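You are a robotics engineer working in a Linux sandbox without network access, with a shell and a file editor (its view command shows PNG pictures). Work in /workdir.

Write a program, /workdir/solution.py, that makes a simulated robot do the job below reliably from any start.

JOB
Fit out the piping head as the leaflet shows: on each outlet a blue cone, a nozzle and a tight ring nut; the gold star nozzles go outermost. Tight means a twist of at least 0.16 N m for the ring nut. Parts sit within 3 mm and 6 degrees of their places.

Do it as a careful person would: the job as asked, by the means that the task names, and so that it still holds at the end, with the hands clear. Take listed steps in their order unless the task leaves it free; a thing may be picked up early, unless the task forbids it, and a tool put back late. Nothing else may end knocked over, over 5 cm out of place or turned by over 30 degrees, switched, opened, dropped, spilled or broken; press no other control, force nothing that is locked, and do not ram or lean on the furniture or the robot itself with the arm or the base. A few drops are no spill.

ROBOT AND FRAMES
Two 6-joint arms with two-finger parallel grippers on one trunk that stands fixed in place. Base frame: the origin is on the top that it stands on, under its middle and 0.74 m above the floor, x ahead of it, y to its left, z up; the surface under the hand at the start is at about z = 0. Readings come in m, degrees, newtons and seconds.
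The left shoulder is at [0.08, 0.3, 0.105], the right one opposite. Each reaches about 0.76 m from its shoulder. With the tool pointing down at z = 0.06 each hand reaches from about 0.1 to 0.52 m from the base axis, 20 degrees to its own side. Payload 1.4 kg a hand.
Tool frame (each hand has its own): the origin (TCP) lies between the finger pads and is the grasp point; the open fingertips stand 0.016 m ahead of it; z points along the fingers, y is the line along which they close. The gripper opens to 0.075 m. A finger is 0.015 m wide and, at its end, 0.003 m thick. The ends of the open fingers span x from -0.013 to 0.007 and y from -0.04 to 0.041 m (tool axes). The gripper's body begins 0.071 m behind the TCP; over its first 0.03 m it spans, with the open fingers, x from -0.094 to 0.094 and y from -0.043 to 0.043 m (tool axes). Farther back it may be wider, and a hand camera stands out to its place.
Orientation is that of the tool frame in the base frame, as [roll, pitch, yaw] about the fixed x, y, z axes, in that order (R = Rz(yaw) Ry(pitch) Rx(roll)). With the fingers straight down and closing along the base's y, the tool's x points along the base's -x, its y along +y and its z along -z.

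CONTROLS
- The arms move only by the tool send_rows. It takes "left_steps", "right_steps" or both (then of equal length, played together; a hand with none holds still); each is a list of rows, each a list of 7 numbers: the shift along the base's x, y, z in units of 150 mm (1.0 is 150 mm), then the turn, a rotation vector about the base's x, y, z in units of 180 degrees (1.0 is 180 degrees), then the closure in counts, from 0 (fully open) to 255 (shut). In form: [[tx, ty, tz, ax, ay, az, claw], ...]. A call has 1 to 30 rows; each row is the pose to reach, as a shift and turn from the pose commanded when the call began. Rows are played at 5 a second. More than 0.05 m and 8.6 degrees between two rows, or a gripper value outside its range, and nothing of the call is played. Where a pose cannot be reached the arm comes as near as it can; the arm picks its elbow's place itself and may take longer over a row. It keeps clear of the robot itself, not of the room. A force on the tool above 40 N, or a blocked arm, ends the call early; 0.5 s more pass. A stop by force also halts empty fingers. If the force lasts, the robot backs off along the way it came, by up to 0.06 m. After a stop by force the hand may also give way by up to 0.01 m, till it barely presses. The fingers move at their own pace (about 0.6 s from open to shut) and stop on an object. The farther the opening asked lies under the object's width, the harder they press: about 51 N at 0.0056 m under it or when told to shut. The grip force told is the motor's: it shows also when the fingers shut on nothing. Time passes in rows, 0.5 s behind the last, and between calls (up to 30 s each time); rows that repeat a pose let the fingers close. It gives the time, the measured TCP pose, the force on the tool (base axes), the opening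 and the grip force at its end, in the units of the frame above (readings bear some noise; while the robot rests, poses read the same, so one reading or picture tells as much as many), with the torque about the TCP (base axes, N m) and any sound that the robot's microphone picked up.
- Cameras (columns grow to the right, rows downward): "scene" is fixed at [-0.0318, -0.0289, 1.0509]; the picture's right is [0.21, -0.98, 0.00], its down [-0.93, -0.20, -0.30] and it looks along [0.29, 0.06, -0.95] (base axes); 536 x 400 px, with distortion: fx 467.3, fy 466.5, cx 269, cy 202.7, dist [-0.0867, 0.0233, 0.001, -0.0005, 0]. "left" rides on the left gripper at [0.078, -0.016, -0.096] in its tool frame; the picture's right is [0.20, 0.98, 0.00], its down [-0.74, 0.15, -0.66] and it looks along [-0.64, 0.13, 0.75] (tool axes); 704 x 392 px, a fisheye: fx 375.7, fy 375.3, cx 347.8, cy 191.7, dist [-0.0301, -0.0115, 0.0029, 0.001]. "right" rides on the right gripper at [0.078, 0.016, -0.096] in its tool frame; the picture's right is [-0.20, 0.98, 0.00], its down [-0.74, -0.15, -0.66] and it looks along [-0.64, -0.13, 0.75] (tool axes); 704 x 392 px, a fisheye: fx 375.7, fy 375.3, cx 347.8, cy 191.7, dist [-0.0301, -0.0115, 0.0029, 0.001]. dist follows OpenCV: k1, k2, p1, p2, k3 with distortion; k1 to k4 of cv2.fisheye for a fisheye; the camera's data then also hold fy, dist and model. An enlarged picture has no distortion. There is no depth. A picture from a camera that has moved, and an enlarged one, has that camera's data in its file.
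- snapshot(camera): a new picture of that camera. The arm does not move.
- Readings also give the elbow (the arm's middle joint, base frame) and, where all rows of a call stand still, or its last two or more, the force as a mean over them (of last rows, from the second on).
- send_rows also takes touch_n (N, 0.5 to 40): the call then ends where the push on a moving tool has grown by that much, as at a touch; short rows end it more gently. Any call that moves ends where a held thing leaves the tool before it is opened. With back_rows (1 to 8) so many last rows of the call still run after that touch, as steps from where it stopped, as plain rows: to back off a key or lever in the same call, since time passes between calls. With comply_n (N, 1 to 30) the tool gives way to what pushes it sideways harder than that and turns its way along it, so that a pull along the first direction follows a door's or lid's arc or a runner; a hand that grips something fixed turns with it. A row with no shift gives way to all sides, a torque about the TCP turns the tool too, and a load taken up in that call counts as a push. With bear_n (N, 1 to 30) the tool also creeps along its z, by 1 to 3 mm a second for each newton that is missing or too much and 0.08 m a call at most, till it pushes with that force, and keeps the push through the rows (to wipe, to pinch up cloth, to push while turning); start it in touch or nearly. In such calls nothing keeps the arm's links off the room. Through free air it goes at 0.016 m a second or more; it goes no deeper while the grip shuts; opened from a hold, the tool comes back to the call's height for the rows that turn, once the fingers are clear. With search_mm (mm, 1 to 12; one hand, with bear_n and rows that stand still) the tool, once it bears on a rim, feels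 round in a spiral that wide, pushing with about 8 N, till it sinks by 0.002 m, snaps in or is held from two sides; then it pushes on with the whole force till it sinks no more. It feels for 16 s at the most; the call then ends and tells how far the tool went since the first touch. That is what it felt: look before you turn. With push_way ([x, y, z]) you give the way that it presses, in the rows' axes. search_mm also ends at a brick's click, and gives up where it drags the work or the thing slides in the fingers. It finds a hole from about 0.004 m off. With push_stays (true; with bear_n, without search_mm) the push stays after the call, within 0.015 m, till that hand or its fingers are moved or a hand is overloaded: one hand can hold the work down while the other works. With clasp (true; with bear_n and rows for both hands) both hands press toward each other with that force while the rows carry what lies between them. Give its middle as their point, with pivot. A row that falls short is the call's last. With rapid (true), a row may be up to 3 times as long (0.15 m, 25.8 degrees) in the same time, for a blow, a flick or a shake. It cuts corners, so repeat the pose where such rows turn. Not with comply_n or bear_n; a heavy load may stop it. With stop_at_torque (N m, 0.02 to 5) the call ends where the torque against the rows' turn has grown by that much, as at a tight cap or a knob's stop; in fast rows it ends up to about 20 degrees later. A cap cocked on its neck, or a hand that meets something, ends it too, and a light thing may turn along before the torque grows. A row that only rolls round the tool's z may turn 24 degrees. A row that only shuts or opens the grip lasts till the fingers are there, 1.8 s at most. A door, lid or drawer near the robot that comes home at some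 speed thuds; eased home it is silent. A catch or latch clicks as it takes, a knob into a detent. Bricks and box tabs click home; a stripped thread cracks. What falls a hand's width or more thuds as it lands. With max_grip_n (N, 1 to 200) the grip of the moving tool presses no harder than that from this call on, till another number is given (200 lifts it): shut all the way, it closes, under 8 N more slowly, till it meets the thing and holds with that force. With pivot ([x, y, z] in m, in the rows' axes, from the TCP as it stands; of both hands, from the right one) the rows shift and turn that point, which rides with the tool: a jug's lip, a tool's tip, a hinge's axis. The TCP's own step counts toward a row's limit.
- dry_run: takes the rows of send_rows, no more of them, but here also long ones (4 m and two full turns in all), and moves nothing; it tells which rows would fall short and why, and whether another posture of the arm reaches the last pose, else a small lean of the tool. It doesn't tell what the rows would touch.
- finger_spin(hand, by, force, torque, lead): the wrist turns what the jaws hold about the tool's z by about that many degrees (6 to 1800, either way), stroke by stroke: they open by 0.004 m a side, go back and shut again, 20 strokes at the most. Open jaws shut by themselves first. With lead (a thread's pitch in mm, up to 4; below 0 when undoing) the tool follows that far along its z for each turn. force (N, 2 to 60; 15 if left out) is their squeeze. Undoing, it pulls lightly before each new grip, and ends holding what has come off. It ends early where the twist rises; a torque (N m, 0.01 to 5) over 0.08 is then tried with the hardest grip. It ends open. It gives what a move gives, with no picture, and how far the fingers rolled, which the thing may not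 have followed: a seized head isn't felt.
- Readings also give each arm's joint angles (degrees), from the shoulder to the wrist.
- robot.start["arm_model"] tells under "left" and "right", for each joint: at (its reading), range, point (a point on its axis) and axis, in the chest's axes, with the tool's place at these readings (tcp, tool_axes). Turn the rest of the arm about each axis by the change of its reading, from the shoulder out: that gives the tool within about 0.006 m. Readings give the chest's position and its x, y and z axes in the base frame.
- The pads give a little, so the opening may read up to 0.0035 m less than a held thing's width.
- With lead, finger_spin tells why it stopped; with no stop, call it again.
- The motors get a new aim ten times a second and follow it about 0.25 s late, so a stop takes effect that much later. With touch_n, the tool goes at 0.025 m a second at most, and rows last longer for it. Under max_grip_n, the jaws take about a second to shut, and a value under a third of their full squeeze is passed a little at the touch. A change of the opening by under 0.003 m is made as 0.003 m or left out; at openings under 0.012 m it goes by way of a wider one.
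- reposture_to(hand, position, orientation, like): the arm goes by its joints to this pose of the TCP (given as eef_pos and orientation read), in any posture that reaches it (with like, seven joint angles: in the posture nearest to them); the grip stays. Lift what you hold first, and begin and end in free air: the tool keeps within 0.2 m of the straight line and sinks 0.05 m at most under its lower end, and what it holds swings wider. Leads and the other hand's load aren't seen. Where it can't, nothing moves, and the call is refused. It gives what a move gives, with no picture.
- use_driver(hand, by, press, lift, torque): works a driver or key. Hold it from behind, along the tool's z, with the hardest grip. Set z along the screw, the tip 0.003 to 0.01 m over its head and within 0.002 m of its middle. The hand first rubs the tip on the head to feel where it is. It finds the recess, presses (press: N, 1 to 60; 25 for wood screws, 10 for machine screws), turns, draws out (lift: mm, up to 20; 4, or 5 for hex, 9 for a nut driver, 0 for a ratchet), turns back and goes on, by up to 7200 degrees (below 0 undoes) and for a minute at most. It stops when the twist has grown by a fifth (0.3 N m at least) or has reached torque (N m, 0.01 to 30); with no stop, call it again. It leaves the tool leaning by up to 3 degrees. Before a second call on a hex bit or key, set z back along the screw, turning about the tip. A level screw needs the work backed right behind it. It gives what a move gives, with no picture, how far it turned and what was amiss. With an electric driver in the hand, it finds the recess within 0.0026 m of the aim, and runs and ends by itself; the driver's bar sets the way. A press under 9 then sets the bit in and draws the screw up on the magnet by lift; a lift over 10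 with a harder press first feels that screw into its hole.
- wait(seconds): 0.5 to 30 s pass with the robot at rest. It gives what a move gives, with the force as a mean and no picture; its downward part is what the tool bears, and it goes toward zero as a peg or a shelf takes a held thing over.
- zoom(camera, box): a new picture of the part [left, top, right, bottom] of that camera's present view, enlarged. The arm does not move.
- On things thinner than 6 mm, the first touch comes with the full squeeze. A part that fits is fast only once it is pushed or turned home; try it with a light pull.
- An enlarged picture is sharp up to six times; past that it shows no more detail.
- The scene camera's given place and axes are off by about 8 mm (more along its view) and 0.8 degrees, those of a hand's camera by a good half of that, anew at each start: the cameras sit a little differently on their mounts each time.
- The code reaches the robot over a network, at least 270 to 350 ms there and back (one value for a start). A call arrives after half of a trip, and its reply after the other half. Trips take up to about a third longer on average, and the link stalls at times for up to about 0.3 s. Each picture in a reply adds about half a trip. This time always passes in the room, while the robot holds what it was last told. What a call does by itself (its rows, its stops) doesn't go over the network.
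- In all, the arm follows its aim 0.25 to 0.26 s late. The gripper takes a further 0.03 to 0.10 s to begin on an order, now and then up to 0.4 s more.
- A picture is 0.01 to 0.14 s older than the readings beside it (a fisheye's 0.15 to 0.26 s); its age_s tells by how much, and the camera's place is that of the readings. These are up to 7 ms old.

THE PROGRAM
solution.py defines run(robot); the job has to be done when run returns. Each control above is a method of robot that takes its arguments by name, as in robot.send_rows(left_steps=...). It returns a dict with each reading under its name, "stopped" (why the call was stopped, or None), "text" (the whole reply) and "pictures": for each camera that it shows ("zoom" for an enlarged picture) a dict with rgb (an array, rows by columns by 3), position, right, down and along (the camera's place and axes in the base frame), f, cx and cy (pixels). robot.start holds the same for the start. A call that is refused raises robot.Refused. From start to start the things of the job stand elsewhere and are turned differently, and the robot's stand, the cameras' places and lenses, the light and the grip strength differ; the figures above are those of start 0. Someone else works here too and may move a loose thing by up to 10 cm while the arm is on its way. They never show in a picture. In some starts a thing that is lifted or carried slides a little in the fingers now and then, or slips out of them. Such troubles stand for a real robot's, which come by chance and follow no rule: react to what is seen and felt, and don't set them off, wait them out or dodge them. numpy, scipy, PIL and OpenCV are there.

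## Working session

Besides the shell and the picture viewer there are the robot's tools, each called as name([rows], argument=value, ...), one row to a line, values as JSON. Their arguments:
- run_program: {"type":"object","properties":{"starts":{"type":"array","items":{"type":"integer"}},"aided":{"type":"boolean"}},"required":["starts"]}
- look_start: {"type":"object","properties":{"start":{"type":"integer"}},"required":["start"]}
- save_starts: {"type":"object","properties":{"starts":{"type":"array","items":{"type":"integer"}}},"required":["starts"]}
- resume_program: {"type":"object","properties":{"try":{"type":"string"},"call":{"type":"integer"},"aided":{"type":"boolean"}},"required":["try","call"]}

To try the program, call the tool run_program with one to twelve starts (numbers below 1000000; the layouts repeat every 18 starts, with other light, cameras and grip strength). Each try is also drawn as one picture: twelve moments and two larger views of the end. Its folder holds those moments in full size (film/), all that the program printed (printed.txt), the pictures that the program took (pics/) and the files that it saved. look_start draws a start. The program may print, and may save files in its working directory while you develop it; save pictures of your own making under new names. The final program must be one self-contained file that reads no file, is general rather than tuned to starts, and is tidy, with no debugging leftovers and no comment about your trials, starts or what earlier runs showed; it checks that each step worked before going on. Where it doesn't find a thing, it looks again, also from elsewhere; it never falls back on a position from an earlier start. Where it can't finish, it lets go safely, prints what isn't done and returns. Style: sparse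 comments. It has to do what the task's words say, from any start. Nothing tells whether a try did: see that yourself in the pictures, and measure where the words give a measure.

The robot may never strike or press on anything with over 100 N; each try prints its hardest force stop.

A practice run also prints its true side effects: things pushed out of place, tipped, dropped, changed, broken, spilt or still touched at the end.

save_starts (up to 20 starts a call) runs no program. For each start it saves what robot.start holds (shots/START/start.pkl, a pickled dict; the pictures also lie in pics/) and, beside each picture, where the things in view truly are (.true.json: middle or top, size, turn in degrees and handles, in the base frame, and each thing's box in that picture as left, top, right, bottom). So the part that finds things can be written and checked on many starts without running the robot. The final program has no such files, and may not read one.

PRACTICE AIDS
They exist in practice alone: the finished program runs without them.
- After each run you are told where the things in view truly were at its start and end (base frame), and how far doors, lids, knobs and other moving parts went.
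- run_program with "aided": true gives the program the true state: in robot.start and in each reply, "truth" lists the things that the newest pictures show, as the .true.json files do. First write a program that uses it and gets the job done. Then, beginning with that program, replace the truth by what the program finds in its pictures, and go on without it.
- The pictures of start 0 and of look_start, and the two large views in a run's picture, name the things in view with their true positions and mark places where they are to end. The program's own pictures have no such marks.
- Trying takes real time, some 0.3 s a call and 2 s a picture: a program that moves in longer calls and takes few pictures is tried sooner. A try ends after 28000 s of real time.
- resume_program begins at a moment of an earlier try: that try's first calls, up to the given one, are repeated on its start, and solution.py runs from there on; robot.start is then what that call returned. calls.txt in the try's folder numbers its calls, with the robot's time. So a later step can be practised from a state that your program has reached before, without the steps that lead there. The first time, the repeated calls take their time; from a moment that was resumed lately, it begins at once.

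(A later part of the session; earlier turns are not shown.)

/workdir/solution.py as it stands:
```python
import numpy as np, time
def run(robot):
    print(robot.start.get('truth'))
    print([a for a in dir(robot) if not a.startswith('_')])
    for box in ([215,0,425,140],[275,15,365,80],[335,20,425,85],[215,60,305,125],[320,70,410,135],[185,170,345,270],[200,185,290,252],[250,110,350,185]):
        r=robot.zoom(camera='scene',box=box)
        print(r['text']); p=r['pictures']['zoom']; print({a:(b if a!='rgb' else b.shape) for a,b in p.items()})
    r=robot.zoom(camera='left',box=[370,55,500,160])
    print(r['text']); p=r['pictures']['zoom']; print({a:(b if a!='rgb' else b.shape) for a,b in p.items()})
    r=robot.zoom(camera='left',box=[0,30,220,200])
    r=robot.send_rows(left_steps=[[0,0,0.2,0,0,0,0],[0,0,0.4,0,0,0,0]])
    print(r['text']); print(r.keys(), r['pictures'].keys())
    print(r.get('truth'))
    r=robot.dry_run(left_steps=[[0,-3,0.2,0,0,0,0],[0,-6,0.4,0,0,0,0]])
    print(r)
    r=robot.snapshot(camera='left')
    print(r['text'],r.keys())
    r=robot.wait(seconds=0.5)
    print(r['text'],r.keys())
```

run_program(starts=[0], aided=true)

```text
start 0: the program ran to its end; ended at 8 s after 14 calls; force stops 0; side effects: none; picture: runs/003_start0/film.png
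truly, at the start (base frame, m): piping head middle [0.26, 0.03, 0.036], turned -90.0 degrees; blue cone middle [0.169, 0.074, 0.015], turned -112.0 degrees; star nozzle middle [0.472, -0.021, 0.035], turned 142.0 degrees; blue cone middle [0.164, 0.235, 0.015], turned 96.0 degrees; plain nozzle middle [0.405, -0.038, 0.035], turned 112.0 degrees; blue cone middle [0.161, -0.053, 0.015], turned -108.0 degrees; plain nozzle middle [0.409, 0.062, 0.035], turned -160.0 degrees; blue cone middle [0.26, -0.296, 0.027], turned 7.0 degrees; star nozzle middle [0.477, 0.069, 0.035], turned -116.0 degrees; ring nut middle [0.407, 0.34, 0.021], turned 89.0 degrees; ring nut middle [0.472, 0.183, 0.021], turned -147.0 degrees; ring nut middle [0.442, -0.099, 0.021], turned 108.0 degrees; ring nut middle [0.321, -0.328, 0.021], turned -169.0 degrees; nozzle board middle [0.335, 0.03, 0.011], turned -90.0 degrees; piping head leaflet middle [0.616, 0.003, 0.133], turned -90.0 degrees
truly, at the end (base frame, m): piping head middle [0.26, 0.03, 0.036], turned -90.0 degrees; blue cone middle [0.169, 0.074, 0.015], turned -112.0 degrees; star nozzle middle [0.472, -0.021, 0.035], turned 142.0 degrees; blue cone middle [0.164, 0.235, 0.015], turned 96.0 degrees; plain nozzle middle [0.405, -0.038, 0.035], turned 112.0 degrees; blue cone middle [0.161, -0.053, 0.015], turned -108.0 degrees; plain nozzle middle [0.409, 0.062, 0.035], turned -160.0 degrees; blue cone middle [0.26, -0.296, 0.027], turned 7.0 degrees; star nozzle middle [0.477, 0.069, 0.035], turned -116.0 degrees; ring nut middle [0.407, 0.34, 0.021], turned 89.0 degrees; ring nut middle [0.472, 0.183, 0.021], turned -147.0 degrees; ring nut middle [0.442, -0.099, 0.021], turned 108.0 degrees; ring nut middle [0.321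, -0.328, 0.021], turned -169.0 degrees; nozzle board middle [0.335, 0.03, 0.011], turned -90.0 degrees; piping head leaflet middle [0.616, 0.003, 0.133], turned -90.0 degrees
0.03, 0.03, 0.045], 'yaw': -160.0, 'tilt': 0, 'foot_top_z': [0.012, 0.057]}, {'name': 'blue cone', 'centre': [0.26, -0.296, 0.027], 'size': [0.03, 0.03, 0.029], 'yaw': 7.0, 'tilt': 0, 'foot_top_z': [0.012, 0.041]}, {'name': 'star nozzle', 'centre': [0.477, 0.069, 0.035], 'size': [0.03, 0.03, 0.045], 'yaw': -116.0, 'tilt': 0, 'foot_top_z': [0.012, 0.057]}, {'name': 'ring nut', 'centre': [0.407, 0.34, 0.021], 'size': [0.044, 0.044, 0.018], 'yaw': 89.0, 'tilt': 0, 'foot_top_z': [0.012, 0.03]}, {'name': 'ring nut', 'centre': [0.472, 0.183, 0.021], 'size': [0.044, 0.044, 0.018], 'yaw': -147.0, 'tilt': 0, 'foot_top_z': [0.012, 0.03]}, {'name': 'ring nut', 'centre': [0.442, -0.099, 0.021], 'size': [0.044, 0.044, 0.018], 'yaw': 108.0, 'tilt': 0, 'foot_top_z': [0.012, 0.03]}, {'name': 'ring nut', 'centre': [0.321, -0.328, 0.021], 'size': [0.044, 0.044, 0.018], 'yaw': -169.0, 'tilt': 0, 'foot_top_z': [0.012, 0.03]}, {'name': 'nozzle board', 'centre': [0.335, 0.03, 0.011], 'size': [0.78, 0.3, 0.022], 'yaw': -90.0, 'tilt': 0, 'foot_top_z': [0.0, 0.023]}, {'name': 'piping head leaflet', 'centre': [0.616, 0.003, 0.133], 'size': [0.42, 0.193, 0.265], 'yaw': -90.0, 'tilt': 0, 'foot_top_z': [0.0, 0.265]}], 'pictures': {}}
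taken dict_keys(['stopped', 'text', 'taken', 'truth', 'pictures'])
time: 8.2
left_eef_pos: [0.3995, 0.2924, 0.1553]
left_orientation: [-178.9, 1.4, -179.8]
left_contact_force: [-4.2, 0.5, -3.1]
left_mean force: [-3.29, 0.06, -1.71]
left_torque: [-0.01, -0.07, 0.03]
left_grip_width: 0.075
left_grip_force: 0.1
left_joint angles: [0.6, 24.8, 0.0, 67.0, 86.7, 88.9, 0.9]
left_elbow: [0.1909, 0.2978, 0.345]
right_eef_pos: [0.4011, -0.2934, 0.1223]
right_orientation: [179.0, 0.0, 179.6]
right_contact_force: [-0.6, -0.1, -0.3]
right_mean force: [-0.08, 0.27, 0.01]
right_torque: [0.01, -0.01, 0.03]
right_grip_width: 0.075
right_grip_force: 0.0
right_joint angles: [0.5, 25.5, 0.0, 73.9, 80.6, 89.0, 0.9]
right_elbow: [0.1939, -0.299, 0.3431]
chest position: [-0.0002, 0.0, 0.1049]
chest axes: [[1.0, 0.0, 0.0], [0.0, 1.0, 0.0], [0.0, 0.0, 1.0]] dict_keys(['stopped', 'text', 'time', 'left_eef_pos', 'left_orientation', 'left_contact_force', 'left_mean force', 'left_torque', 'left_grip_width', 'left_grip_force', 'left_joint angles', 'left_elbow', 'right_eef_pos', 'right_orientation', 'right_contact_force', 'right_mean force', 'right_torque', 'right_grip_width', 'right_grip_force', 'right_joint angles', 'right_elbow', 'chest position', 'chest axes', 'truth', 'pictures'])
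```

```bash
cd /workdir; ls runs/003_start0 runs/003_start0/pics; cat runs/003_start0/calls.txt; cut -c1-700 runs/003_start0/printed.txt | sed -n '2,6p;18,52p'
```

```text
runs/003_start0:
calls.txt
film
film.png
pics
printed.txt
solution.py

runs/003_start0/pics:
000_left.json
000_left.png
000_right.json
000_right.png
000_scene.json
000_scene.png
001_zoom.json
001_zoom.png
002_zoom.json
002_zoom.png
003_zoom.json
003_zoom.png
004_zoom.json
004_zoom.png
005_zoom.json
005_zoom.png
006_zoom.json
006_zoom.png
007_zoom.json
007_zoom.png
008_zoom.json
008_zoom.png
009_zoom.json
009_zoom.png
010_zoom.json
010_zoom.png
014_left.json
014_left.png
1 0.2 s zoom
2 0.7 s zoom
3 1.1 s zoom
4 1.6 s zoom
5 2.1 s zoom
6 2.6 s zoom
7 3.0 s zoom
8 3.5 s zoom
9 4.0 s zoom
10 4.6 s zoom
11 6.1 s send_rows
12 6.4 s dry_run
13 6.8 s snapshot
14 8.2 s wait
['Refused', 'start']
2.49 times; it has an f, cx and cy of its own
{'position': array([-0.0318, -0.0289,  1.0509]), 'right': array([ 0.2108, -0.9775,  0.    ]), 'down': array([-0.9328, -0.2011, -0.299 ]), 'along': array([ 0.2923,  0.063 , -0.9542]), 'f': 1163.6, 'cx': 136.6, 'cy': 528.9, 'age_s': 0.028, 'rgb': (396, 536, 3)}
5.82 times; it has an f, cx and cy of its own
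{'position': array([-0.0318, -0.0289,  1.0509]), 'right': array([ 0.2108, -0.9775,  0.    ]), 'down': array([-0.9328, -0.2011, -0.299 ]), 'along': array([ 0.2923,  0.063 , -0.9542]), 'f': 2721.7, 'cx': -34.6, 'cy': 1116.4, 'age_s': 0.03, 'rgb': (396, 536, 3)}
{'position': array([-0.0318, -0.0289,  1.0509]), 'right': array([ 0.2108, -0.9775,  0.    ]), 'down': array([-0.9328, -0.2011, -0.299 ]), 'along': array([ 0.2923,  0.063 , -0.9542]), 'f': 2438.8, 'cx': 104.9, 'cy': 488.0, 'age_s': 0.053, 'rgb': (396, 536, 3)}
4.72 times; it has an f, cx and cy of its own
{'position': array([0.3202, 0.2778, 0.2114]), 'right': array([-0.2061,  0.9783, -0.0198]), 'down': array([0.737 , 0.1686, 0.6545]), 'along': array([ 0.6436,  0.1204, -0.7558]), 'f': 1774.5, 'cx': -105.6, 'cy': 791.1, 'age_s': 0.242, 'rgb': (704, 704, 3)}
time: 6.1
left_eef_pos: [0.3995, 0.2925, 0.1552]
left_orientation: [-178.9, 1.4, -179.7]
left_contact_force: [-6.0, -0.1, -3.9]
left_torque: [0.03, -0.1, 0.0]
left_grip_width: 0.075
left_grip_force: 0.1
left_joint angles: [0.6, 24.8, 0.0, 67.1, 86.7, 88.9, 0.9]
left_elbow: [0.1909, 0.2991, 0.3449]
left hand out of reach, approached as far as the arm can: row 2 (row 2: joint 4 at its end (1 is at the shoulder); short by 0.021 m and 0.0 degrees)
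right_eef_pos: [0.4011, -0.2934, 0.1223]
right_orientation: [179.0, 0.0, 179.6]
right_contact_force: [-0.2, 0.0, -0.3]
right_torque: [-0.02, 0.01, 0.02]
right_grip_width: 0.075
right_grip_force: 0.0
right_joint angles: [0.5, 25.5, 0.0, 73.9, 80.6, 89.0, 0.9]
right_elbow: [0.1939, -0.299, 0.3431]
left joints allow a turn about the tool's z of: [120.0, -120.0]
chest position: [-0.0002, 0.0, 0.1049]
chest axes: [[1.0, 0.0, 0.0], [0.0, 1.0, 0.0], [0.0, 0.0, 1.0]]
dict_keys(['stopped', 'text', 'time', 'left_eef_pos', 'left_orientation', 'left_contact_force', 'left_torque', 'left_grip_width', 'left_grip_force', 'left_joint angles', 'left_elbow', 'left hand out of reach, approached as far as the arm can', 'right_eef_pos', 'right_orientation', 'right_contact_force', 'right_torque', 'right_grip_width', 'right_grip_force', 'right_joint angles', 'right_elbow', "left joints allow a turn about the tool's z of", 'chest position', 'chest axes', 'truth', 'pictures']) dict_keys([])
[{'name': 'piping head', 'centre': [0.26, 0.03, 0.036], 'size': [0.33, 0.084, 0.048], 'yaw': -90.0, 'tilt': 0, 'foot_top_z': [0.012, 0.06]}, {'name': 'blue cone', 'centre': [0.169, 0.074, 0.015], 'size': [0.03, 0.03, 0.029], 'yaw': -112.0, 'tilt': 0, 'foot_top_z': [0.0, 0.029]}, {'name': 'star nozzle', 'centre': [0.472, -0.021, 0.035], 'size': [0.03, 0.03, 0.045], 'yaw': 142.0, 'tilt': 0, 'foot_top_z': [0.012, 0.057]}, {'name': 'blue cone', 'centre': [0.164, 0.235, 0.015], 'size': [0.03, 0.03, 0.029], 'yaw': 96.0, 'tilt': 0, 'foot_top_z': [0.0, 0.029]}, {'name': 'plain nozzle', 'centre': [0.405, -0.038, 0.035], 'size': [0.03, 0.03, 0.045], 'yaw': 112.0, 'tilt': 0, 'foot_top_z': [0.012, 0.057
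{'stopped': None, 'text': 'left hand would fall short: row 1, 2 (row 1: joint 4 at its end (1 is at the shoulder); short by 0.406 m and 0.0 degrees; no clear posture reaches the last pose from here)', 'left hand would fall short': 'row 1, 2 (row 1: joint 4 at its end (1 is at the shoulder); short by 0.406 m and 0.0 degrees; no clear posture reaches the last pose from here)', 'truth': [{'name': 'piping head', 'centre': [0.26, 0.03, 0.036], 'size': [0.33, 0.084, 0.048], 'yaw': -90.0, 'tilt': 0, 'foot_top_z': [0.012, 0.06]}, {'name': 'blue cone', 'centre': [0.169, 0.074, 0.015], 'size': [0.03, 0.03, 0.029], 'yaw': -112.0, 'tilt': 0, 'foot_top_z': [0.0, 0.029]}, {'name': 'star nozzle', 'centre':
taken dict_keys(['stopped', 'text', 'taken', 'truth', 'pictures'])
time: 8.2
left_eef_pos: [0.3995, 0.2924, 0.1553]
left_orientation: [-178.9, 1.4, -179.8]
left_contact_force: [-4.2, 0.5, -3.1]
left_mean force: [-3.29, 0.06, -1.71]
left_torque: [-0.01, -0.07, 0.03]
left_grip_width: 0.075
```

```bash
cd /workdir; cat > dev/tile.py <<'E'
import sys,cv2,numpy as np
out=sys.argv[1]; n=int(sys.argv[2]); sc=float(sys.argv[3]); fs=sys.argv[4:]
ims=[cv2.imread(f) for f in fs]
ims=[cv2.resize(i,None,fx=sc,fy=sc,interpolation=cv2.INTER_AREA if sc<1 else cv2.INTER_CUBIC) for i in ims]
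H=max(i.shape[0] for i in ims);W=max(i.shape[1] for i in ims)
R=(len(ims)+n-1)//n
c=np.zeros((R*H,n*W,3),np.uint8)
for k,(i,f) in enumerate(zip(ims,fs)):
    cv2.putText(i,f.split('/')[-1][:-4],(4,14),0,0.5,(0,255,255),1)
    c[k//n*H:k//n*H+i.shape[0],k%n*W:k%n*W+i.shape[1]]=i
cv2.imwrite(out,c)
E
P=runs/003_start0/pics; python3 dev/tile.py v/a.png 3 1 $P/002_zoom.png $P/003_zoom.png $P/004_zoom.png $P/005_zoom.png $P/007_zoom.png $P/008_zoom.png; python3 dev/tile.py v/b.png 2 1 $P/009_zoom.png $P/010_zoom.png
```

```text
(no output)
```

View /workdir/v/a.png

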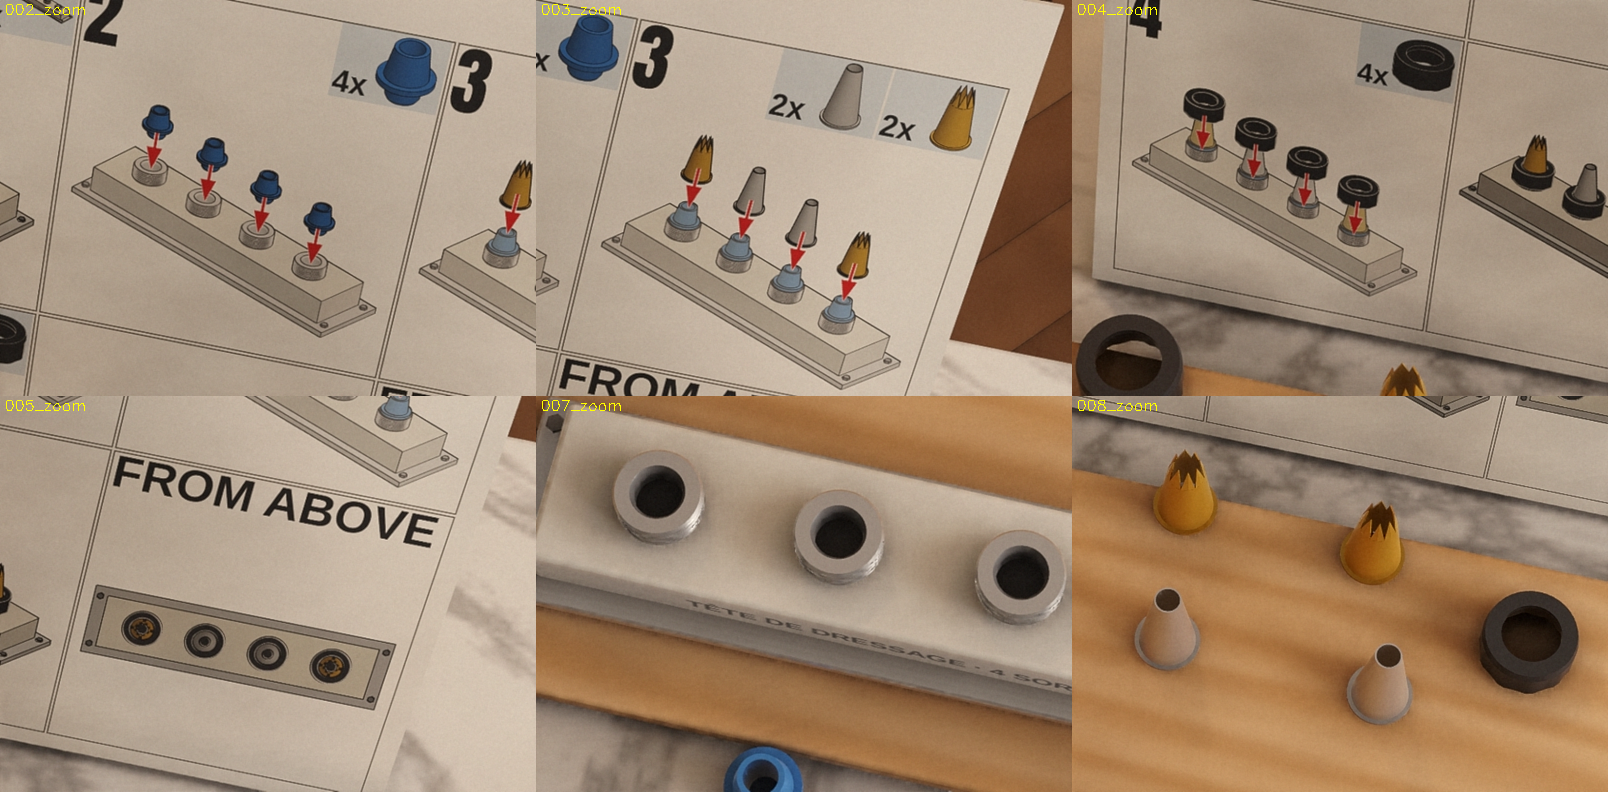

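View /workdir/v/b.png

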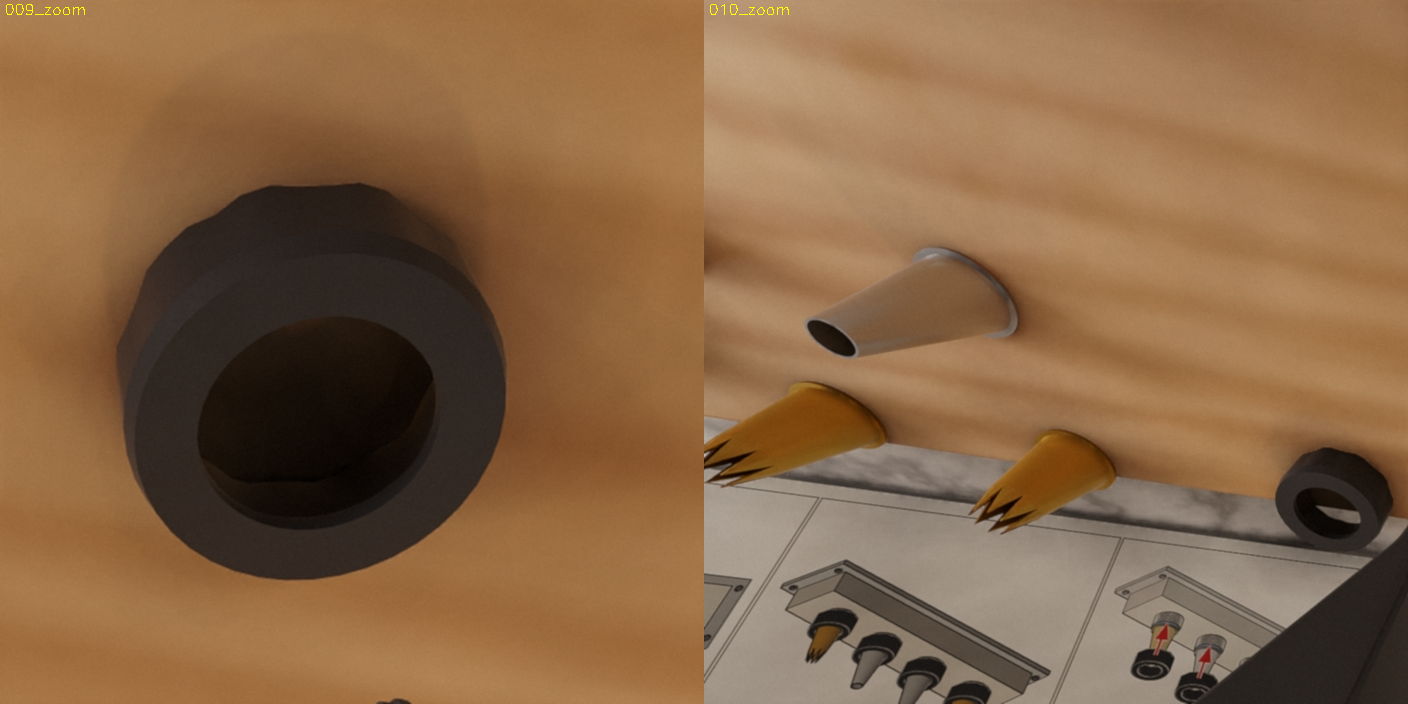

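```bash
cd /workdir; cat > dev/k0.py <<'E'
import numpy as np, cv2, pickle, time
from scipy.spatial.transform import Rotation as Rot
def rv(v): return cv2.Rodrigues(np.asarray(v,float))[0]
def logr(R): return Rot.from_matrix(R).as_rotvec()
def unit(v): v=np.asarray(v,float); return v/np.linalg.norm(v)
def pose(R,p):
    T=np.eye(4);T[:3,:3]=R;T[:3,3]=p;return T
IDX=[0,1,3,4,5,6]
class Kin:
    def __init__(s,start,side):
        m=start['arm_model'][side]; c=np.array(start['chest position'])
        s.q0=np.radians(m['at'])[IDX]; s.lim=np.radians(m['range'])[IDX]
        s.pt=np.array(m['point'])[IDX]+c; s.ax=np.array([unit(a) for a in np.array(m['axis'])[IDX]])
        U,_,V=np.linalg.svd(np.array(m['tool_axes']).T)
        s.T0=pose(U@V,np.array(m['tcp'])+c)
    def fk(s,q,jac=False):
        R=np.eye(3);p=np.zeros(3);A=[];P=[]
        for i in range(6):
            A.append(R@s.ax[i]);P.append(R@s.pt[i]+p)
            Ri=rv(s.ax[i]*(q[i]-s.q0[i])); p=p+R@(s.pt[i]-Ri@s.pt[i]);R=R@Ri
        T=pose(R,p)@s.T0
        if jac:
            A=np.array(A);P=np.array(P)
            return T,np.vstack([np.cross(A,T[:3,3]-P).T,A.T])
        return T
    def ik(s,T,q=None):
        q=s.q0.copy() if q is None else q.copy()
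        for it in range(60):
            C,J=s.fk(q,True)
            e=np.r_[T[:3,3]-C[:3,3],logr(T[:3,:3]@C[:3,:3].T)]
            if np.abs(e).max()<1e-6: return q
            d=np.linalg.solve(J.T@J+1e-6*np.eye(6),J.T@e)
            q=np.clip(q+d*min(1,0.3/np.abs(d).max()),s.lim[:,0],s.lim[:,1])
        return None
def readpose(r,side): return pose(Rot.from_euler('xyz',r[side+'_orientation'],degrees=True).as_matrix(),r[side+'_eef_pos'])
def readq(r,side): return np.radians(r[side+'_joint angles'])[IDX]
DOWN=np.diag([-1.,1,-1])
def toolR(yaw,pitch=0,roll=0): return rv([0,0,np.radians(yaw)])@rv([0,-np.radians(pitch),0])@rv([np.radians(roll),0,0])@DOWN
LOG=[]
class Arm:
    def __init__(s,robot,side):
        s.robot=robot;s.side=side;s.k=Kin(robot.start,side);s.qc=readq(robot.start,side);s.qc=s.k.q0.copy();s.Tc=s.k.fk(s.qc);s.claw=0;s.r=robot.start
    def rows(s,Ts): return [list(map(float,np.r_[(T[:3,3]-s.Tc[:3,3])/0.15,logr(T[:3,:3]@s.Tc[:3,:3].T)/np.pi,s.claw])) for T in Ts]
    def send(s,qs,**kw):
        for i in range(0,len(qs),30):
            part=qs[i:i+30];Ts=[s.k.fk(q) for q in part]
            r=s.robot.send_rows(**{s.side+'_steps':s.rows(Ts)},**kw)
            s.Tc=Ts[-1];s.qc=part[-1].copy();s.r=r
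            LOG.append(('move',s.side,s.qc.copy(),{k:v for k,v in r.items() if k not in('pictures',)},len(part)))
            if r['stopped'] or 'reach' in r['text']: print('!!',r['stopped'],[l for l in r['text'].split('\n') if 'reach' in l])
        return r
    def goq(s,q,step=1.0,hold=0,**kw):
        n=1
        while True:
            qs=[s.qc+(q-s.qc)*i/n for i in range(n+1)];Ts=[s.k.fk(x) for x in qs]
            if all(np.linalg.norm(a[:3,3]-b[:3,3])<0.04*step and np.linalg.norm(logr(a[:3,:3]@b[:3,:3].T))<np.radians(8)*step for a,b in zip(Ts,Ts[1:])):break
            n+=1
        return s.send(qs[1:]+[q]*hold,**kw)
    def go(s,T,**kw):
        q=s.k.ik(T,s.qc)
        if q is None: print('no ik',T[:3,3]);return None
        return s.goq(q,**kw)
    def q(s): return readq(s.r,s.side)
    def snap(s):
        p=s.robot.snapshot(camera=s.side)['pictures'][s.side];LOG.append(('pic',s.side,s.q(),p));return p
    def zoom(s,box):
        p=s.robot.zoom(camera=s.side,box=[int(b) for b in box])['pictures']['zoom'];LOG.append(('zoom',s.side,s.q(),p,box));return p
E
cat dev/k0.py > solution.py; cat >> solution.py <<'E'
def run(robot):
    rng=np.random.default_rng(0)
    LOG.append(('start',{k:v for k,v in robot.start.items()}))
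    for side in ('left','right'):
        a=Arm(robot,side); sg=1 if side=='left' else -1
        a.send([a.qc])
        a.go(pose(toolR(-sg*45,15),[0.28,sg*0.1,0.14]))
        base=a.qc.copy()
        for j in range(6):
            for d in [0.5,1,1.5,2,3,4,4.2,4.4,4,3,2,1,0,-1,-2,-3,-4,-4.2,-4.4,0]:
                q=base.copy();q[j]+=np.radians(d);a.goq(q)
        for i in range(25):
            T=pose(toolR(-sg*45+rng.uniform(-60,60),rng.uniform(0,30)),[rng.uniform(0.2,0.36),sg*rng.uniform(0.05,0.3),rng.uniform(0.11,0.14)])
            if a.go(T): a.send([a.qc])
        a.goq(a.k.q0)
    pickle.dump(LOG,open('log.pkl','wb'))
E
```

```text
(no output)
```

run_program(starts=[0,9])

```text
start 0: the program ran to its end; ended at 415 s after 346 calls; force stops 0; side effects: none; picture: runs/004_start0/film.png
truly, at the start (base frame, m): piping head middle [0.26, 0.03, 0.036], turned -90.0 degrees; blue cone middle [0.169, 0.074, 0.015], turned -112.0 degrees; star nozzle middle [0.472, -0.021, 0.035], turned 142.0 degrees; blue cone middle [0.164, 0.235, 0.015], turned 96.0 degrees; plain nozzle middle [0.405, -0.038, 0.035], turned 112.0 degrees; blue cone middle [0.161, -0.053, 0.015], turned -108.0 degrees; plain nozzle middle [0.409, 0.062, 0.035], turned -160.0 degrees; blue cone middle [0.26, -0.296, 0.027], turned 7.0 degrees; star nozzle middle [0.477, 0.069, 0.035], turned -116.0 degrees; ring nut middle [0.407, 0.34, 0.021], turned 89.0 degrees; ring nut middle [0.472, 0.183, 0.021], turned -147.0 degrees; ring nut middle [0.442, -0.099, 0.021], turned 108.0 degrees; ring nut middle [0.321, -0.328, 0.021], turned -169.0 degrees; nozzle board middle [0.335, 0.03, 0.011], turned -90.0 degrees; piping head leaflet middle [0.616, 0.003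, 0.133], turned -90.0 degrees
truly, at the end (base frame, m): piping head middle [0.26, 0.03, 0.036], turned -90.0 degrees; blue cone middle [0.169, 0.074, 0.015], turned -112.0 degrees; star nozzle middle [0.472, -0.021, 0.035], turned 142.0 degrees; blue cone middle [0.164, 0.235, 0.015], turned 96.0 degrees; plain nozzle middle [0.405, -0.038, 0.035], turned 112.0 degrees; blue cone middle [0.161, -0.053, 0.015], turned -108.0 degrees; plain nozzle middle [0.409, 0.062, 0.035], turned -160.0 degrees; blue cone middle [0.26, -0.296, 0.027], turned 7.0 degrees; star nozzle middle [0.477, 0.069, 0.035], turned -116.0 degrees; ring nut middle [0.407, 0.34, 0.021], turned 89.0 degrees; ring nut middle [0.472, 0.183, 0.021], turned -147.0 degrees; ring nut middle [0.442, -0.099, 0.021], turned 108.0 degrees; ring nut middle [0.321, -0.328, 0.021], turned -169.0 degrees; nozzle board middle [0.335, 0.03, 0.011], turned -90.0 degrees; piping head leaflet middle [0.616, 0.003, 0.133], turned -90.0 degrees

start 9: the program ran to its end; ended at 418 s after 346 calls; force stops 0; side effects: none; picture: runs/004_start9/film.png
truly, at the start (base frame, m): piping head middle [0.26, -0.02, 0.036], turned -90.0 degrees; blue cone middle [0.254, 0.325, 0.027], turned 121.0 degrees; star nozzle middle [0.428, 0.19, 0.035], turned 32.0 degrees; blue cone middle [0.186, 0.024, 0.027], turned -91.0 degrees; plain nozzle middle [0.381, -0.122, 0.035], turned 122.0 degrees; blue cone middle [0.163, -0.198, 0.015], turned -79.0 degrees; plain nozzle middle [0.464, -0.231, 0.035], turned -150.0 degrees; blue cone middle [0.255, -0.332, 0.027], turned -95.0 degrees; star nozzle middle [0.454, 0.111, 0.035], turned 155.0 degrees; ring nut middle [0.459, 0.252, 0.021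], turned -81.0 degrees; ring nut middle [0.449, -0.013, 0.021], turned -16.0 degrees; ring nut middle [0.474, -0.12, 0.021], turned -143.0 degrees; ring nut middle [0.435, -0.314, 0.021], turned 71.0 degrees; nozzle board middle [0.335, -0.02, 0.011], turned -90.0 degrees; piping head leaflet middle [0.615, -0.02, 0.133], turned -90.0 degrees
truly, at the end (base frame, m): piping head middle [0.26, -0.02, 0.036], turned -90.0 degrees; blue cone middle [0.254, 0.325, 0.027], turned 121.0 degrees; star nozzle middle [0.428, 0.19, 0.035], turned 32.0 degrees; blue cone middle [0.186, 0.024, 0.027], turned -91.0 degrees; plain nozzle middle [0.381, -0.122, 0.035], turned 122.0 degrees; blue cone middle [0.163, -0.198, 0.015], turned -79.0 degrees; plain nozzle middle [0.464, -0.231, 0.035], turned -150.0 degrees; blue cone middle [0.255, -0.332, 0.027], turned -95.0 degrees; star nozzle middle [0.454, 0.111, 0.035], turned 155.0 degrees; ring nut middle [0.459, 0.252, 0.021], turned -81.0 degrees; ring nut middle [0.449, -0.013, 0.021], turned -16.0 degrees; ring nut middle [0.474, -0.12, 0.021], turned -143.0 degrees; ring nut middle [0.435, -0.314, 0.021], turned 71.0 degrees; nozzle board middle [0.335, -0.02, 0.011], turned -90.0 degrees; piping head leaflet middle [0.615, -0.02, 0.133], turned -90.0 degrees
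```

```bash
ls /workdir/runs
```

```text
002_start1
003_start0
004_start0
004_start9
```

```bash
cd /workdir; python3 -c "import matplotlib; print(matplotlib.__version__)"; cat > dev/an1.py <<'E'
import sys; sys.path.insert(0,'dev')
from k0 import *
np.set_printoptions(precision=2,suppress=True,linewidth=200)
L=pickle.load(open('runs/004_start0/log.pkl','rb'))
st=L[0][1]
side='left'
k=Kin(st,side)
M=[l for l in L if l[0]=='move' and l[1]==side]
errs=[]
for l in M:
    T=k.fk(readq(l[3],side));Tr=readpose(l[3],side)
    errs.append(np.r_[(T[:3,3]-Tr[:3,3])*1000,np.degrees(logr(T[:3,:3]@Tr[:3,:3].T))])
print('fk err',np.abs(errs).max(0),np.std(errs,0))
print(np.degrees(M[0][2]),np.degrees(readq(M[0][3],side)))
base=M[1][2];print(np.degrees(base),np.degrees(readq(M[1][3],side)-base))
for j in range(6):
    S=M[2+20*j:22+20*j]
    print('joint',j)
    if j==0: print(' cmd',np.array([np.degrees(l[2]-base)[j] for l in S]))
    print(' got',np.array([np.degrees(readq(l[3],side)-base)[j] for l in S]))
    tau=[]
    for l in S:
        T,J=k.fk(readq(l[3],side),True); tau.append(J.T@np.r_[l[3][side+'_contact_force'],l[3][side+'_torque']])
    print(' tau',np.array(tau)[:,j])
    print(' all end',np.degrees(readq(S[-1][3],side)-base))
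E
python3 dev/an1.py; cat runs/004_start0/printed.txt | head
```

```text
fk err [0.74 0.44 0.59 0.14 0.15 0.11] [0.22 0.2  0.21 0.05 0.05 0.05]
[ 0.61 24.82 76.52 78.54 88.93  0.9 ] [ 0.6 24.8 76.5 78.5 88.9  0.9]
[42.25  1.3  99.14 64.57 89.29 -2.67] [-0.25  1.1  -0.84  1.53 -0.89  0.67]
joint 0
 cmd [ 0.5  1.   1.5  2.   3.   4.   4.2  4.4  4.   3.   2.   1.   0.  -1.  -2.  -3.  -4.  -4.2 -4.4  0. ]
 got [ 0.05  0.55  1.15  1.65  2.65  3.65  3.75  4.05  4.05  3.65  2.55  1.65  0.45 -0.35 -1.45 -2.35 -3.35 -3.55 -3.75 -0.25]
 tau [-0.43 -0.2  -0.32 -0.28 -0.28 -0.32 -0.5  -0.46 -0.17  0.49  0.25  0.25  0.16  0.19  0.36  0.15  0.14  0.22  0.2  -0.27]
 all end [-0.25  0.9  -0.44  0.93 -0.49  0.47]
joint 1
 got [ 0.9  0.9  1.   1.1  2.   3.   3.   3.1  3.1  3.1  3.   2.6  1.6  0.4 -0.6 -1.7 -2.8 -2.8 -3.  -0.8]
 tau [-0.62 -0.61 -0.25 -0.25 -0.4  -0.26 -0.24 -0.37 -0.47 -0.13 -0.23 -0.25  0.28 -0.11  0.17 -0.36 -0.41 -0.1  -0.06  0.08]
 all end [-0.15 -0.8  -0.34  0.83 -0.49  0.47]
joint 2
 got [-0.24  0.06  0.56  1.16  2.16  3.06  3.46  3.46  3.46  3.46  3.36  2.26  1.66  0.06 -0.64 -1.64 -2.64 -2.84 -3.14 -0.44]
 tau [-0.29 -0.47 -0.88 -0.62 -0.8  -0.83 -0.83 -0.8   0.37  0.65  1.29  1.72  1.31  1.18  1.98  1.93  1.92  1.67  1.85 -0.93]
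 all end [-0.05 -0.7  -0.44  0.73 -0.49  0.37]
joint 3
 got [ 0.83  0.83  0.83  0.93  1.93  2.63  2.93  3.23  3.33  3.23  3.23  2.63  1.23  0.53 -0.67 -1.37 -2.57 -2.97 -2.97 -1.57]
 tau [ 0.31  0.34 -0.14 -0.23  0.28 -0.35 -0.16  0.02 -0.25  0.26 -0.14  0.32  0.15  0.42 -0.05  0.43 -0.04 -0.07  0.21  0.49]
 all end [-0.05 -0.5  -0.34 -1.57 -0.39  0.37]
joint 4
 got [-0.39  0.01  0.41  0.61  1.91  2.91  3.31  3.51  3.51  3.41  3.01  2.41  1.11 -0.09 -0.69 -1.99 -2.79 -3.09 -3.49 -1.49]
 tau [ 0.12 -0.02 -0.02 -0.09  0.07 -0.01 -0.1  -0.   -0.01  0.03  0.1   0.16  0.1   0.1   0.12  0.04  0.09  0.13  0.19 -0.09]
 all end [ 0.05 -0.5  -0.14 -0.77 -1.49  0.37]
joint 5
 got [ 0.37  0.57  0.87  1.17  2.17  3.17  3.57  3.67  3.67  3.57  2.97  1.97  0.77 -0.23 -0.93 -2.13 -3.23 -3.33 -3.73 -1.23]
 tau [-0.02 -0.05 -0.15 -0.05 -0.04 -0.03 -0.06 -0.04 -0.06  0.02  0.05  0.07  0.04  0.08  0.06  0.03  0.03  0.01  0.04 -0.04]
 all end [ 0.15 -0.4  -0.14 -0.67 -0.69 -1.23]Traceback (most recent call last):
  File "<string>", line 1, in <module>
    import matplotlib; print(matplotlib.__version__)
    ^^^^^^^^^^^^^^^^^
ModuleNotFoundError: No module named 'matplotlib'
```

```bash
cd /workdir; cat >> dev/k0.py <<'E'
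def camR(p): 
    U,_,V=np.linalg.svd(np.array([p['right'],p['down'],p['along']]).T);return U@V
def proj_cam(p,X):
    X=np.atleast_2d(X);m=p.get('model')
    if m=='fisheye':
        r=np.hypot(X[:,0],X[:,1])+1e-12;t=np.arctan2(r,X[:,2]);k=p['dist'];s=t*(1+k[0]*t**2+k[1]*t**4+k[2]*t**6+k[3]*t**8)/r
        x=X[:,0]*s;y=X[:,1]*s
    else:
        x=X[:,0]/X[:,2];y=X[:,1]/X[:,2]
        if m=='radial':
            k=p['dist'];r2=x*x+y*y;g=1+k[0]*r2+k[1]*r2**2+k[4]*r2**3
            x,y=x*g+2*k[2]*x*y+k[3]*(r2+2*x*x),y*g+k[2]*(r2+2*y*y)+2*k[3]*x*y
    return np.c_[p['f']*x+p['cx'],p.get('fy',p['f'])*y+p['cy']]
def proj(p,X): return proj_cam(p,(np.atleast_2d(X)-p['position'])@camR(p))
DB=np.radians([0.5,1.2,1.2,1.3,1.1,0.85])
def dither(a,amps):
    q=a.qc.copy()
    return a.send([q+DB*x*(-1)**i for i,x in enumerate(amps)]+[q],rapid=True)
E
cat dev/k0.py > solution.py; cat >> solution.py <<'E'
def run(robot):
    np.set_printoptions(precision=2,suppress=True,linewidth=200)
    rng=np.random.default_rng(0)
    LOG.append(('start',{k:v for k,v in robot.start.items()}))
    a=Arm(robot,'left')
    a.go(pose(toolR(-45,15),[0.28,0.1,0.14]))
    base=a.qc.copy()
    for name,amps in (('A',np.linspace(2.5,0.8,12)),('B',np.linspace(1.8,0.8,8))):
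        for i in range(5):
            a.goq(base+rng.normal(0,0.05,6));e0=np.degrees(a.q()-a.qc);t=a.r['time']
            dither(a,amps);print(name,e0,np.degrees(a.q()-a.qc),a.r['left_contact_force'],round(a.r['time']-t,1))
    for name,amps in (('C',np.linspace(1.6,0.7,10)),('D',np.linspace(1.3,0.8,6))):
        for i in range(5):
            a.goq(base+rng.normal(0,0.05,6));e0=np.degrees(a.q()-a.qc);t=a.r['time']
            q=a.qc.copy();a.send([q+DB*x*(-1)**i for i,x in enumerate(amps) for _ in (0,1)]+[q],rapid=True)
            print(name,e0,np.degrees(a.q()-a.qc),a.r['left_contact_force'],round(a.r['time']-t,1))
    def view(a,X,yaw,pitch,h,name):
        R=toolR(yaw,pitch);P=np.array(X)+[0,0,h]
        if not a.go(pose(R,[P[0],P[1],max(P[2],0.09)])):return
        a.go(pose(R,P));dither(a,np.linspace(1.8,0.8,8))
        p=a.snap();u=proj(p,X)[0];w=80
        LOG.append(('what',name,X))
        u=np.clip(u,[w,w],[704-w,392-w])
        a.zoom([u[0]-w,u[1]-w,u[0]+w,u[1]+w])
        a.go(pose(R,[P[0],P[1],max(P[2],0.09)]))
    for yaw,pitch in ((-90,0),(-45,0),(-40,25)): view(a,[0.25,0.09,0.055],yaw,pitch,0.04,'outlet')
    for yaw,pitch in ((-50,0),(0,0),(0,25)): view(a,[0.287,0.288,0.027],yaw,pitch,0.04,'cone')
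    for yaw,pitch in ((-30,0),(30,0),(10,25)): view(a,[0.367,0.369,0.021],yaw,pitch,0.04,'nut')
    for yaw,pitch in ((-70,0),(-20,0),(-40,25)): view(a,[0.357,0.055,0.035],yaw,pitch,0.05,'star')
    for yaw,pitch in ((-60,15),(-20,15),(-30,30)): view(a,[0.466,0.074,0.035],yaw,pitch,0.05,'plain')
    a.goq(a.k.q0)
    for c in (0,128,255):
        a.claw=c;a.send([a.qc]);a.snap();print(c,a.r['left_grip_width'])
    a.zoom([348-80,192-80,348+80,192+80])
    a=Arm(robot,'right')
    a.go(pose(toolR(45,0),[0.2,-0.15,0.12]))
    for yaw,pitch in ((40,0),(90,0),(70,20)): view(a,[0.13,-0.125,0.014],yaw,pitch,0.045,'lying')
    pickle.dump(LOG,open('log.pkl','wb'))
E
```

```text
(no output)
```

run_program(starts=[8])

```text
start 8: the program ran to its end; ended at 248 s after 158 calls; force stops 0; side effects: none; picture: runs/005_start8/film.png
truly, at the start (base frame, m): piping head middle [0.254, -0.013, 0.036], turned -88.0 degrees; blue cone middle [0.287, 0.288, 0.027], turned -164.0 degrees; star nozzle middle [0.357, 0.055, 0.035], turned 14.0 degrees; blue cone middle [0.171, -0.123, 0.015], turned 138.0 degrees; plain nozzle middle [0.394, -0.187, 0.035], turned -16.0 degrees; blue cone middle [0.272, -0.227, 0.027], turned -88.0 degrees; plain nozzle middle [0.466, 0.074, 0.035], turned 165.0 degrees; blue cone middle [0.13, -0.125, 0.014], turned 151.0 degrees; star nozzle middle [0.478, -0.034, 0.035], turned 177.0 degrees; ring nut middle [0.367, 0.369, 0.021], turned 118.0 degrees; ring nut middle [0.322, 0.205, 0.021], turned 173.0 degrees; ring nut middle [0.37, -0.056, 0.021], turned -50.0 degrees; ring nut middle [0.402, -0.287, 0.021], turned -13.0 degrees; nozzle board middle [0.329, -0.01, 0.011], turned -88.0 degrees; piping head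 leaflet middle [0.61, -0.009, 0.133], turned -89.0 degrees
truly, at the end (base frame, m): piping head middle [0.254, -0.013, 0.036], turned -88.0 degrees; blue cone middle [0.287, 0.288, 0.027], turned -164.0 degrees; star nozzle middle [0.357, 0.055, 0.035], turned 14.0 degrees; blue cone middle [0.171, -0.123, 0.015], turned 138.0 degrees; plain nozzle middle [0.394, -0.187, 0.035], turned -16.0 degrees; blue cone middle [0.272, -0.227, 0.027], turned -88.0 degrees; plain nozzle middle [0.466, 0.074, 0.035], turned 165.0 degrees; blue cone middle [0.13, -0.125, 0.014], turned 151.0 degrees; star nozzle middle [0.478, -0.034, 0.035], turned 177.0 degrees; ring nut middle [0.367, 0.369, 0.021], turned 118.0 degrees; ring nut middle [0.322, 0.205, 0.021], turned 173.0 degrees; ring nut middle [0.37, -0.056, 0.021], turned -50.0 degrees; ring nut middle [0.402, -0.287, 0.021], turned -13.0 degrees; nozzle board middle [0.329, -0.01, 0.011], turned -88.0 degrees; piping head leaflet middle [0.61, -0.009, 0.133], turned -89.0 degrees
A [-0.51  1.31 -0.92  0.64  0.55 -0.27] [-0.11  0.01  0.48  0.34  0.15 -0.17] [0.0, -0.7, -0.3] 3.4
A [-0.39 -0.88  1.93  1.27  0.3   0.64] [0.21 0.42 0.03 0.57 0.2  0.24] [0.1, -1.0, -0.5] 3.5
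A [ 0.41  0.96  1.58 -1.06  0.28  1.17] [0.01 0.36 0.28 0.04 0.28 0.27] [-0.8, -1.1, 0.5] 3.4
A [ 0.17 -0.85 -0.82 -1.67  0.62 -0.54] [ 0.17  0.25 -0.12  0.13  0.32  0.26] [0.7, -1.0, 0.4] 3.4
A [-0.54  1.46  1.14  1.98 -0.37  0.73] [-0.04  0.56 -0.46  0.88  0.13  0.13] [1.6, -1.9, 2.4] 3.5
B [ 0.34  1.43 -1.03 -1.41 -0.9  -0.16] [ 0.24  1.03 -0.13 -0.11 -0.1  -0.06] [1.9, -0.7, -1.3] 2.7
B [-0.18  0.81 -0.63 -1.64  1.52 -0.87] [ 0.12  0.71 -0.13 -0.04  0.42 -0.07] [1.5, -0.4, -0.1] 2.6
B [-0.41 -1.1   1.26  1.54 -1.76 -0.85] [-0.01 -0.2   0.66  0.74 -0.16 -0.15] [-0.5, 0.1, -1.3] 2.6
B [-0.51 -1.23  0.39  1.8   1.43  1.28] [ 0.09 -0.23  0.69  0.8   0.53  0.48] [-1.2, 2.4, -0.1] 2.7
B [ 0.14  1.2   0.48 -1.75  1.31  1.06] [ 0.14  0.7   0.38 -0.25  0.61  0.56] [-0.9, -1.4, -1.1] 2.6
C [-0.5   1.19 -1.27  1.86 -1.53 -0.6 ] [-0.    0.49  0.33  0.06  0.07 -0.3 ] [2.0, -1.5, 0.9] 5.0
C [-0.49 -0.75  1.6   1.45  0.67 -1.1 ] [0.11 0.05 0.6  0.05 0.07 0.1 ] [-0.6, 0.7, -1.6] 5.1
C [ 0.47  0.8  -0.91 -1.48  1.11 -0.62] [ 0.07  0.    0.29  0.12 -0.09 -0.22] [0.4, 0.5, -0.5] 5.0
C [ 0.31 -0.7   1.67 -1.54 -0.7   1.69] [ 0.01  0.1  -0.03  0.06 -0.   -0.01] [0.4, -0.5, -0.1] 5.0
C [ 0.41  1.13 -0.85 -2.07  0.98 -1.58] [-0.09  0.43  0.05  0.43  0.08 -0.08] [0.8, -1.1, 0.2] 5.1
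D [-0.33 -1.28  1.25  2.05 -1.1   1.01] [-0.03  0.12  0.15  0.45  0.1   0.21] [-0.6, -0.5, -0.7] 3.5
D [-0.21  1.01  0.86  1.36 -0.62  0.33] [0.19 0.41 0.16 0.16 0.08 0.13] [0.3, -0.5, 0.5] 3.5
D [ 0.52  1.61 -0.59 -0.19  1.36  0.88] [-0.18  0.21  0.01  0.11  0.06 -0.02] [-0.7, -0.7, -0.1] 3.5
D [-0.1  -1.27  1.78 -2.07 -0.87  0.48] [-0.1   0.23 -0.32 -0.07  0.03 -0.12] [1.6, -2.3, 1.0] 3.4
D [-0.74  0.91 -0.66 -1.24 -1.3  -1.37] [-0.24  0.11  0.24  0.06 -0.   -0.17] [-0.8, 0.0, 0.0] 3.5
0 0.075
128 0.037
255 0.0
!! None ["right hand out of reach, approached as far as the arm can: row 1 (row 1: the arm would meet the robot's body; short by 0.012 m and 0.0 degrees)"]
!! None ["right hand out of reach, approached as far as the arm can: row 1 (row 1: the arm would meet the robot's body; short by 0.029 m and 7.0 degrees)"]
```

```bash
cd /workdir; cat runs/005_start8/printed.txt; python3 dev/tile.py v/a.png 6 0.4 runs/005_start8/pics/*zoom.png;  python3 dev/tile.py v/b.png 3 0.75 $(ls runs/005_start8/pics/*left.png | sed -n '2,5p;8p;14p;17,19p')
```

```text
A [-0.51  1.31 -0.92  0.64  0.55 -0.27] [-0.11  0.01  0.48  0.34  0.15 -0.17] [0.0, -0.7, -0.3] 3.4
A [-0.39 -0.88  1.93  1.27  0.3   0.64] [0.21 0.42 0.03 0.57 0.2  0.24] [0.1, -1.0, -0.5] 3.5
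A [ 0.41  0.96  1.58 -1.06  0.28  1.17] [0.01 0.36 0.28 0.04 0.28 0.27] [-0.8, -1.1, 0.5] 3.4
A [ 0.17 -0.85 -0.82 -1.67  0.62 -0.54] [ 0.17  0.25 -0.12  0.13  0.32  0.26] [0.7, -1.0, 0.4] 3.4
A [-0.54  1.46  1.14  1.98 -0.37  0.73] [-0.04  0.56 -0.46  0.88  0.13  0.13] [1.6, -1.9, 2.4] 3.5
B [ 0.34  1.43 -1.03 -1.41 -0.9  -0.16] [ 0.24  1.03 -0.13 -0.11 -0.1  -0.06] [1.9, -0.7, -1.3] 2.7
B [-0.18  0.81 -0.63 -1.64  1.52 -0.87] [ 0.12  0.71 -0.13 -0.04  0.42 -0.07] [1.5, -0.4, -0.1] 2.6
B [-0.41 -1.1   1.26  1.54 -1.76 -0.85] [-0.01 -0.2   0.66  0.74 -0.16 -0.15] [-0.5, 0.1, -1.3] 2.6
B [-0.51 -1.23  0.39  1.8   1.43  1.28] [ 0.09 -0.23  0.69  0.8   0.53  0.48] [-1.2, 2.4, -0.1] 2.7
B [ 0.14  1.2   0.48 -1.75  1.31  1.06] [ 0.14  0.7   0.38 -0.25  0.61  0.56] [-0.9, -1.4, -1.1] 2.6
C [-0.5   1.19 -1.27  1.86 -1.53 -0.6 ] [-0.    0.49  0.33  0.06  0.07 -0.3 ] [2.0, -1.5, 0.9] 5.0
C [-0.49 -0.75  1.6   1.45  0.67 -1.1 ] [0.11 0.05 0.6  0.05 0.07 0.1 ] [-0.6, 0.7, -1.6] 5.1
C [ 0.47  0.8  -0.91 -1.48  1.11 -0.62] [ 0.07  0.    0.29  0.12 -0.09 -0.22] [0.4, 0.5, -0.5] 5.0
C [ 0.31 -0.7   1.67 -1.54 -0.7   1.69] [ 0.01  0.1  -0.03  0.06 -0.   -0.01] [0.4, -0.5, -0.1] 5.0
C [ 0.41  1.13 -0.85 -2.07  0.98 -1.58] [-0.09  0.43  0.05  0.43  0.08 -0.08] [0.8, -1.1, 0.2] 5.1
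D [-0.33 -1.28  1.25  2.05 -1.1   1.01] [-0.03  0.12  0.15  0.45  0.1   0.21] [-0.6, -0.5, -0.7] 3.5
D [-0.21  1.01  0.86  1.36 -0.62  0.33] [0.19 0.41 0.16 0.16 0.08 0.13] [0.3, -0.5, 0.5] 3.5
D [ 0.52  1.61 -0.59 -0.19  1.36  0.88] [-0.18  0.21  0.01  0.11  0.06 -0.02] [-0.7, -0.7, -0.1] 3.5
D [-0.1  -1.27  1.78 -2.07 -0.87  0.48] [-0.1   0.23 -0.32 -0.07  0.03 -0.12] [1.6, -2.3, 1.0] 3.4
D [-0.74  0.91 -0.66 -1.24 -1.3  -1.37] [-0.24  0.11  0.24  0.06 -0.   -0.17] [-0.8, 0.0, 0.0] 3.5
0 0.075
128 0.037
255 0.0
!! None ["right hand out of reach, approached as far as the arm can: row 1 (row 1: the arm would meet the robot's body; short by 0.012 m and 0.0 degrees)"]
!! None ["right hand out of reach, approached as far as the arm can: row 1 (row 1: the arm would meet the robot's body; short by 0.029 m and 7.0 degrees)"]
```

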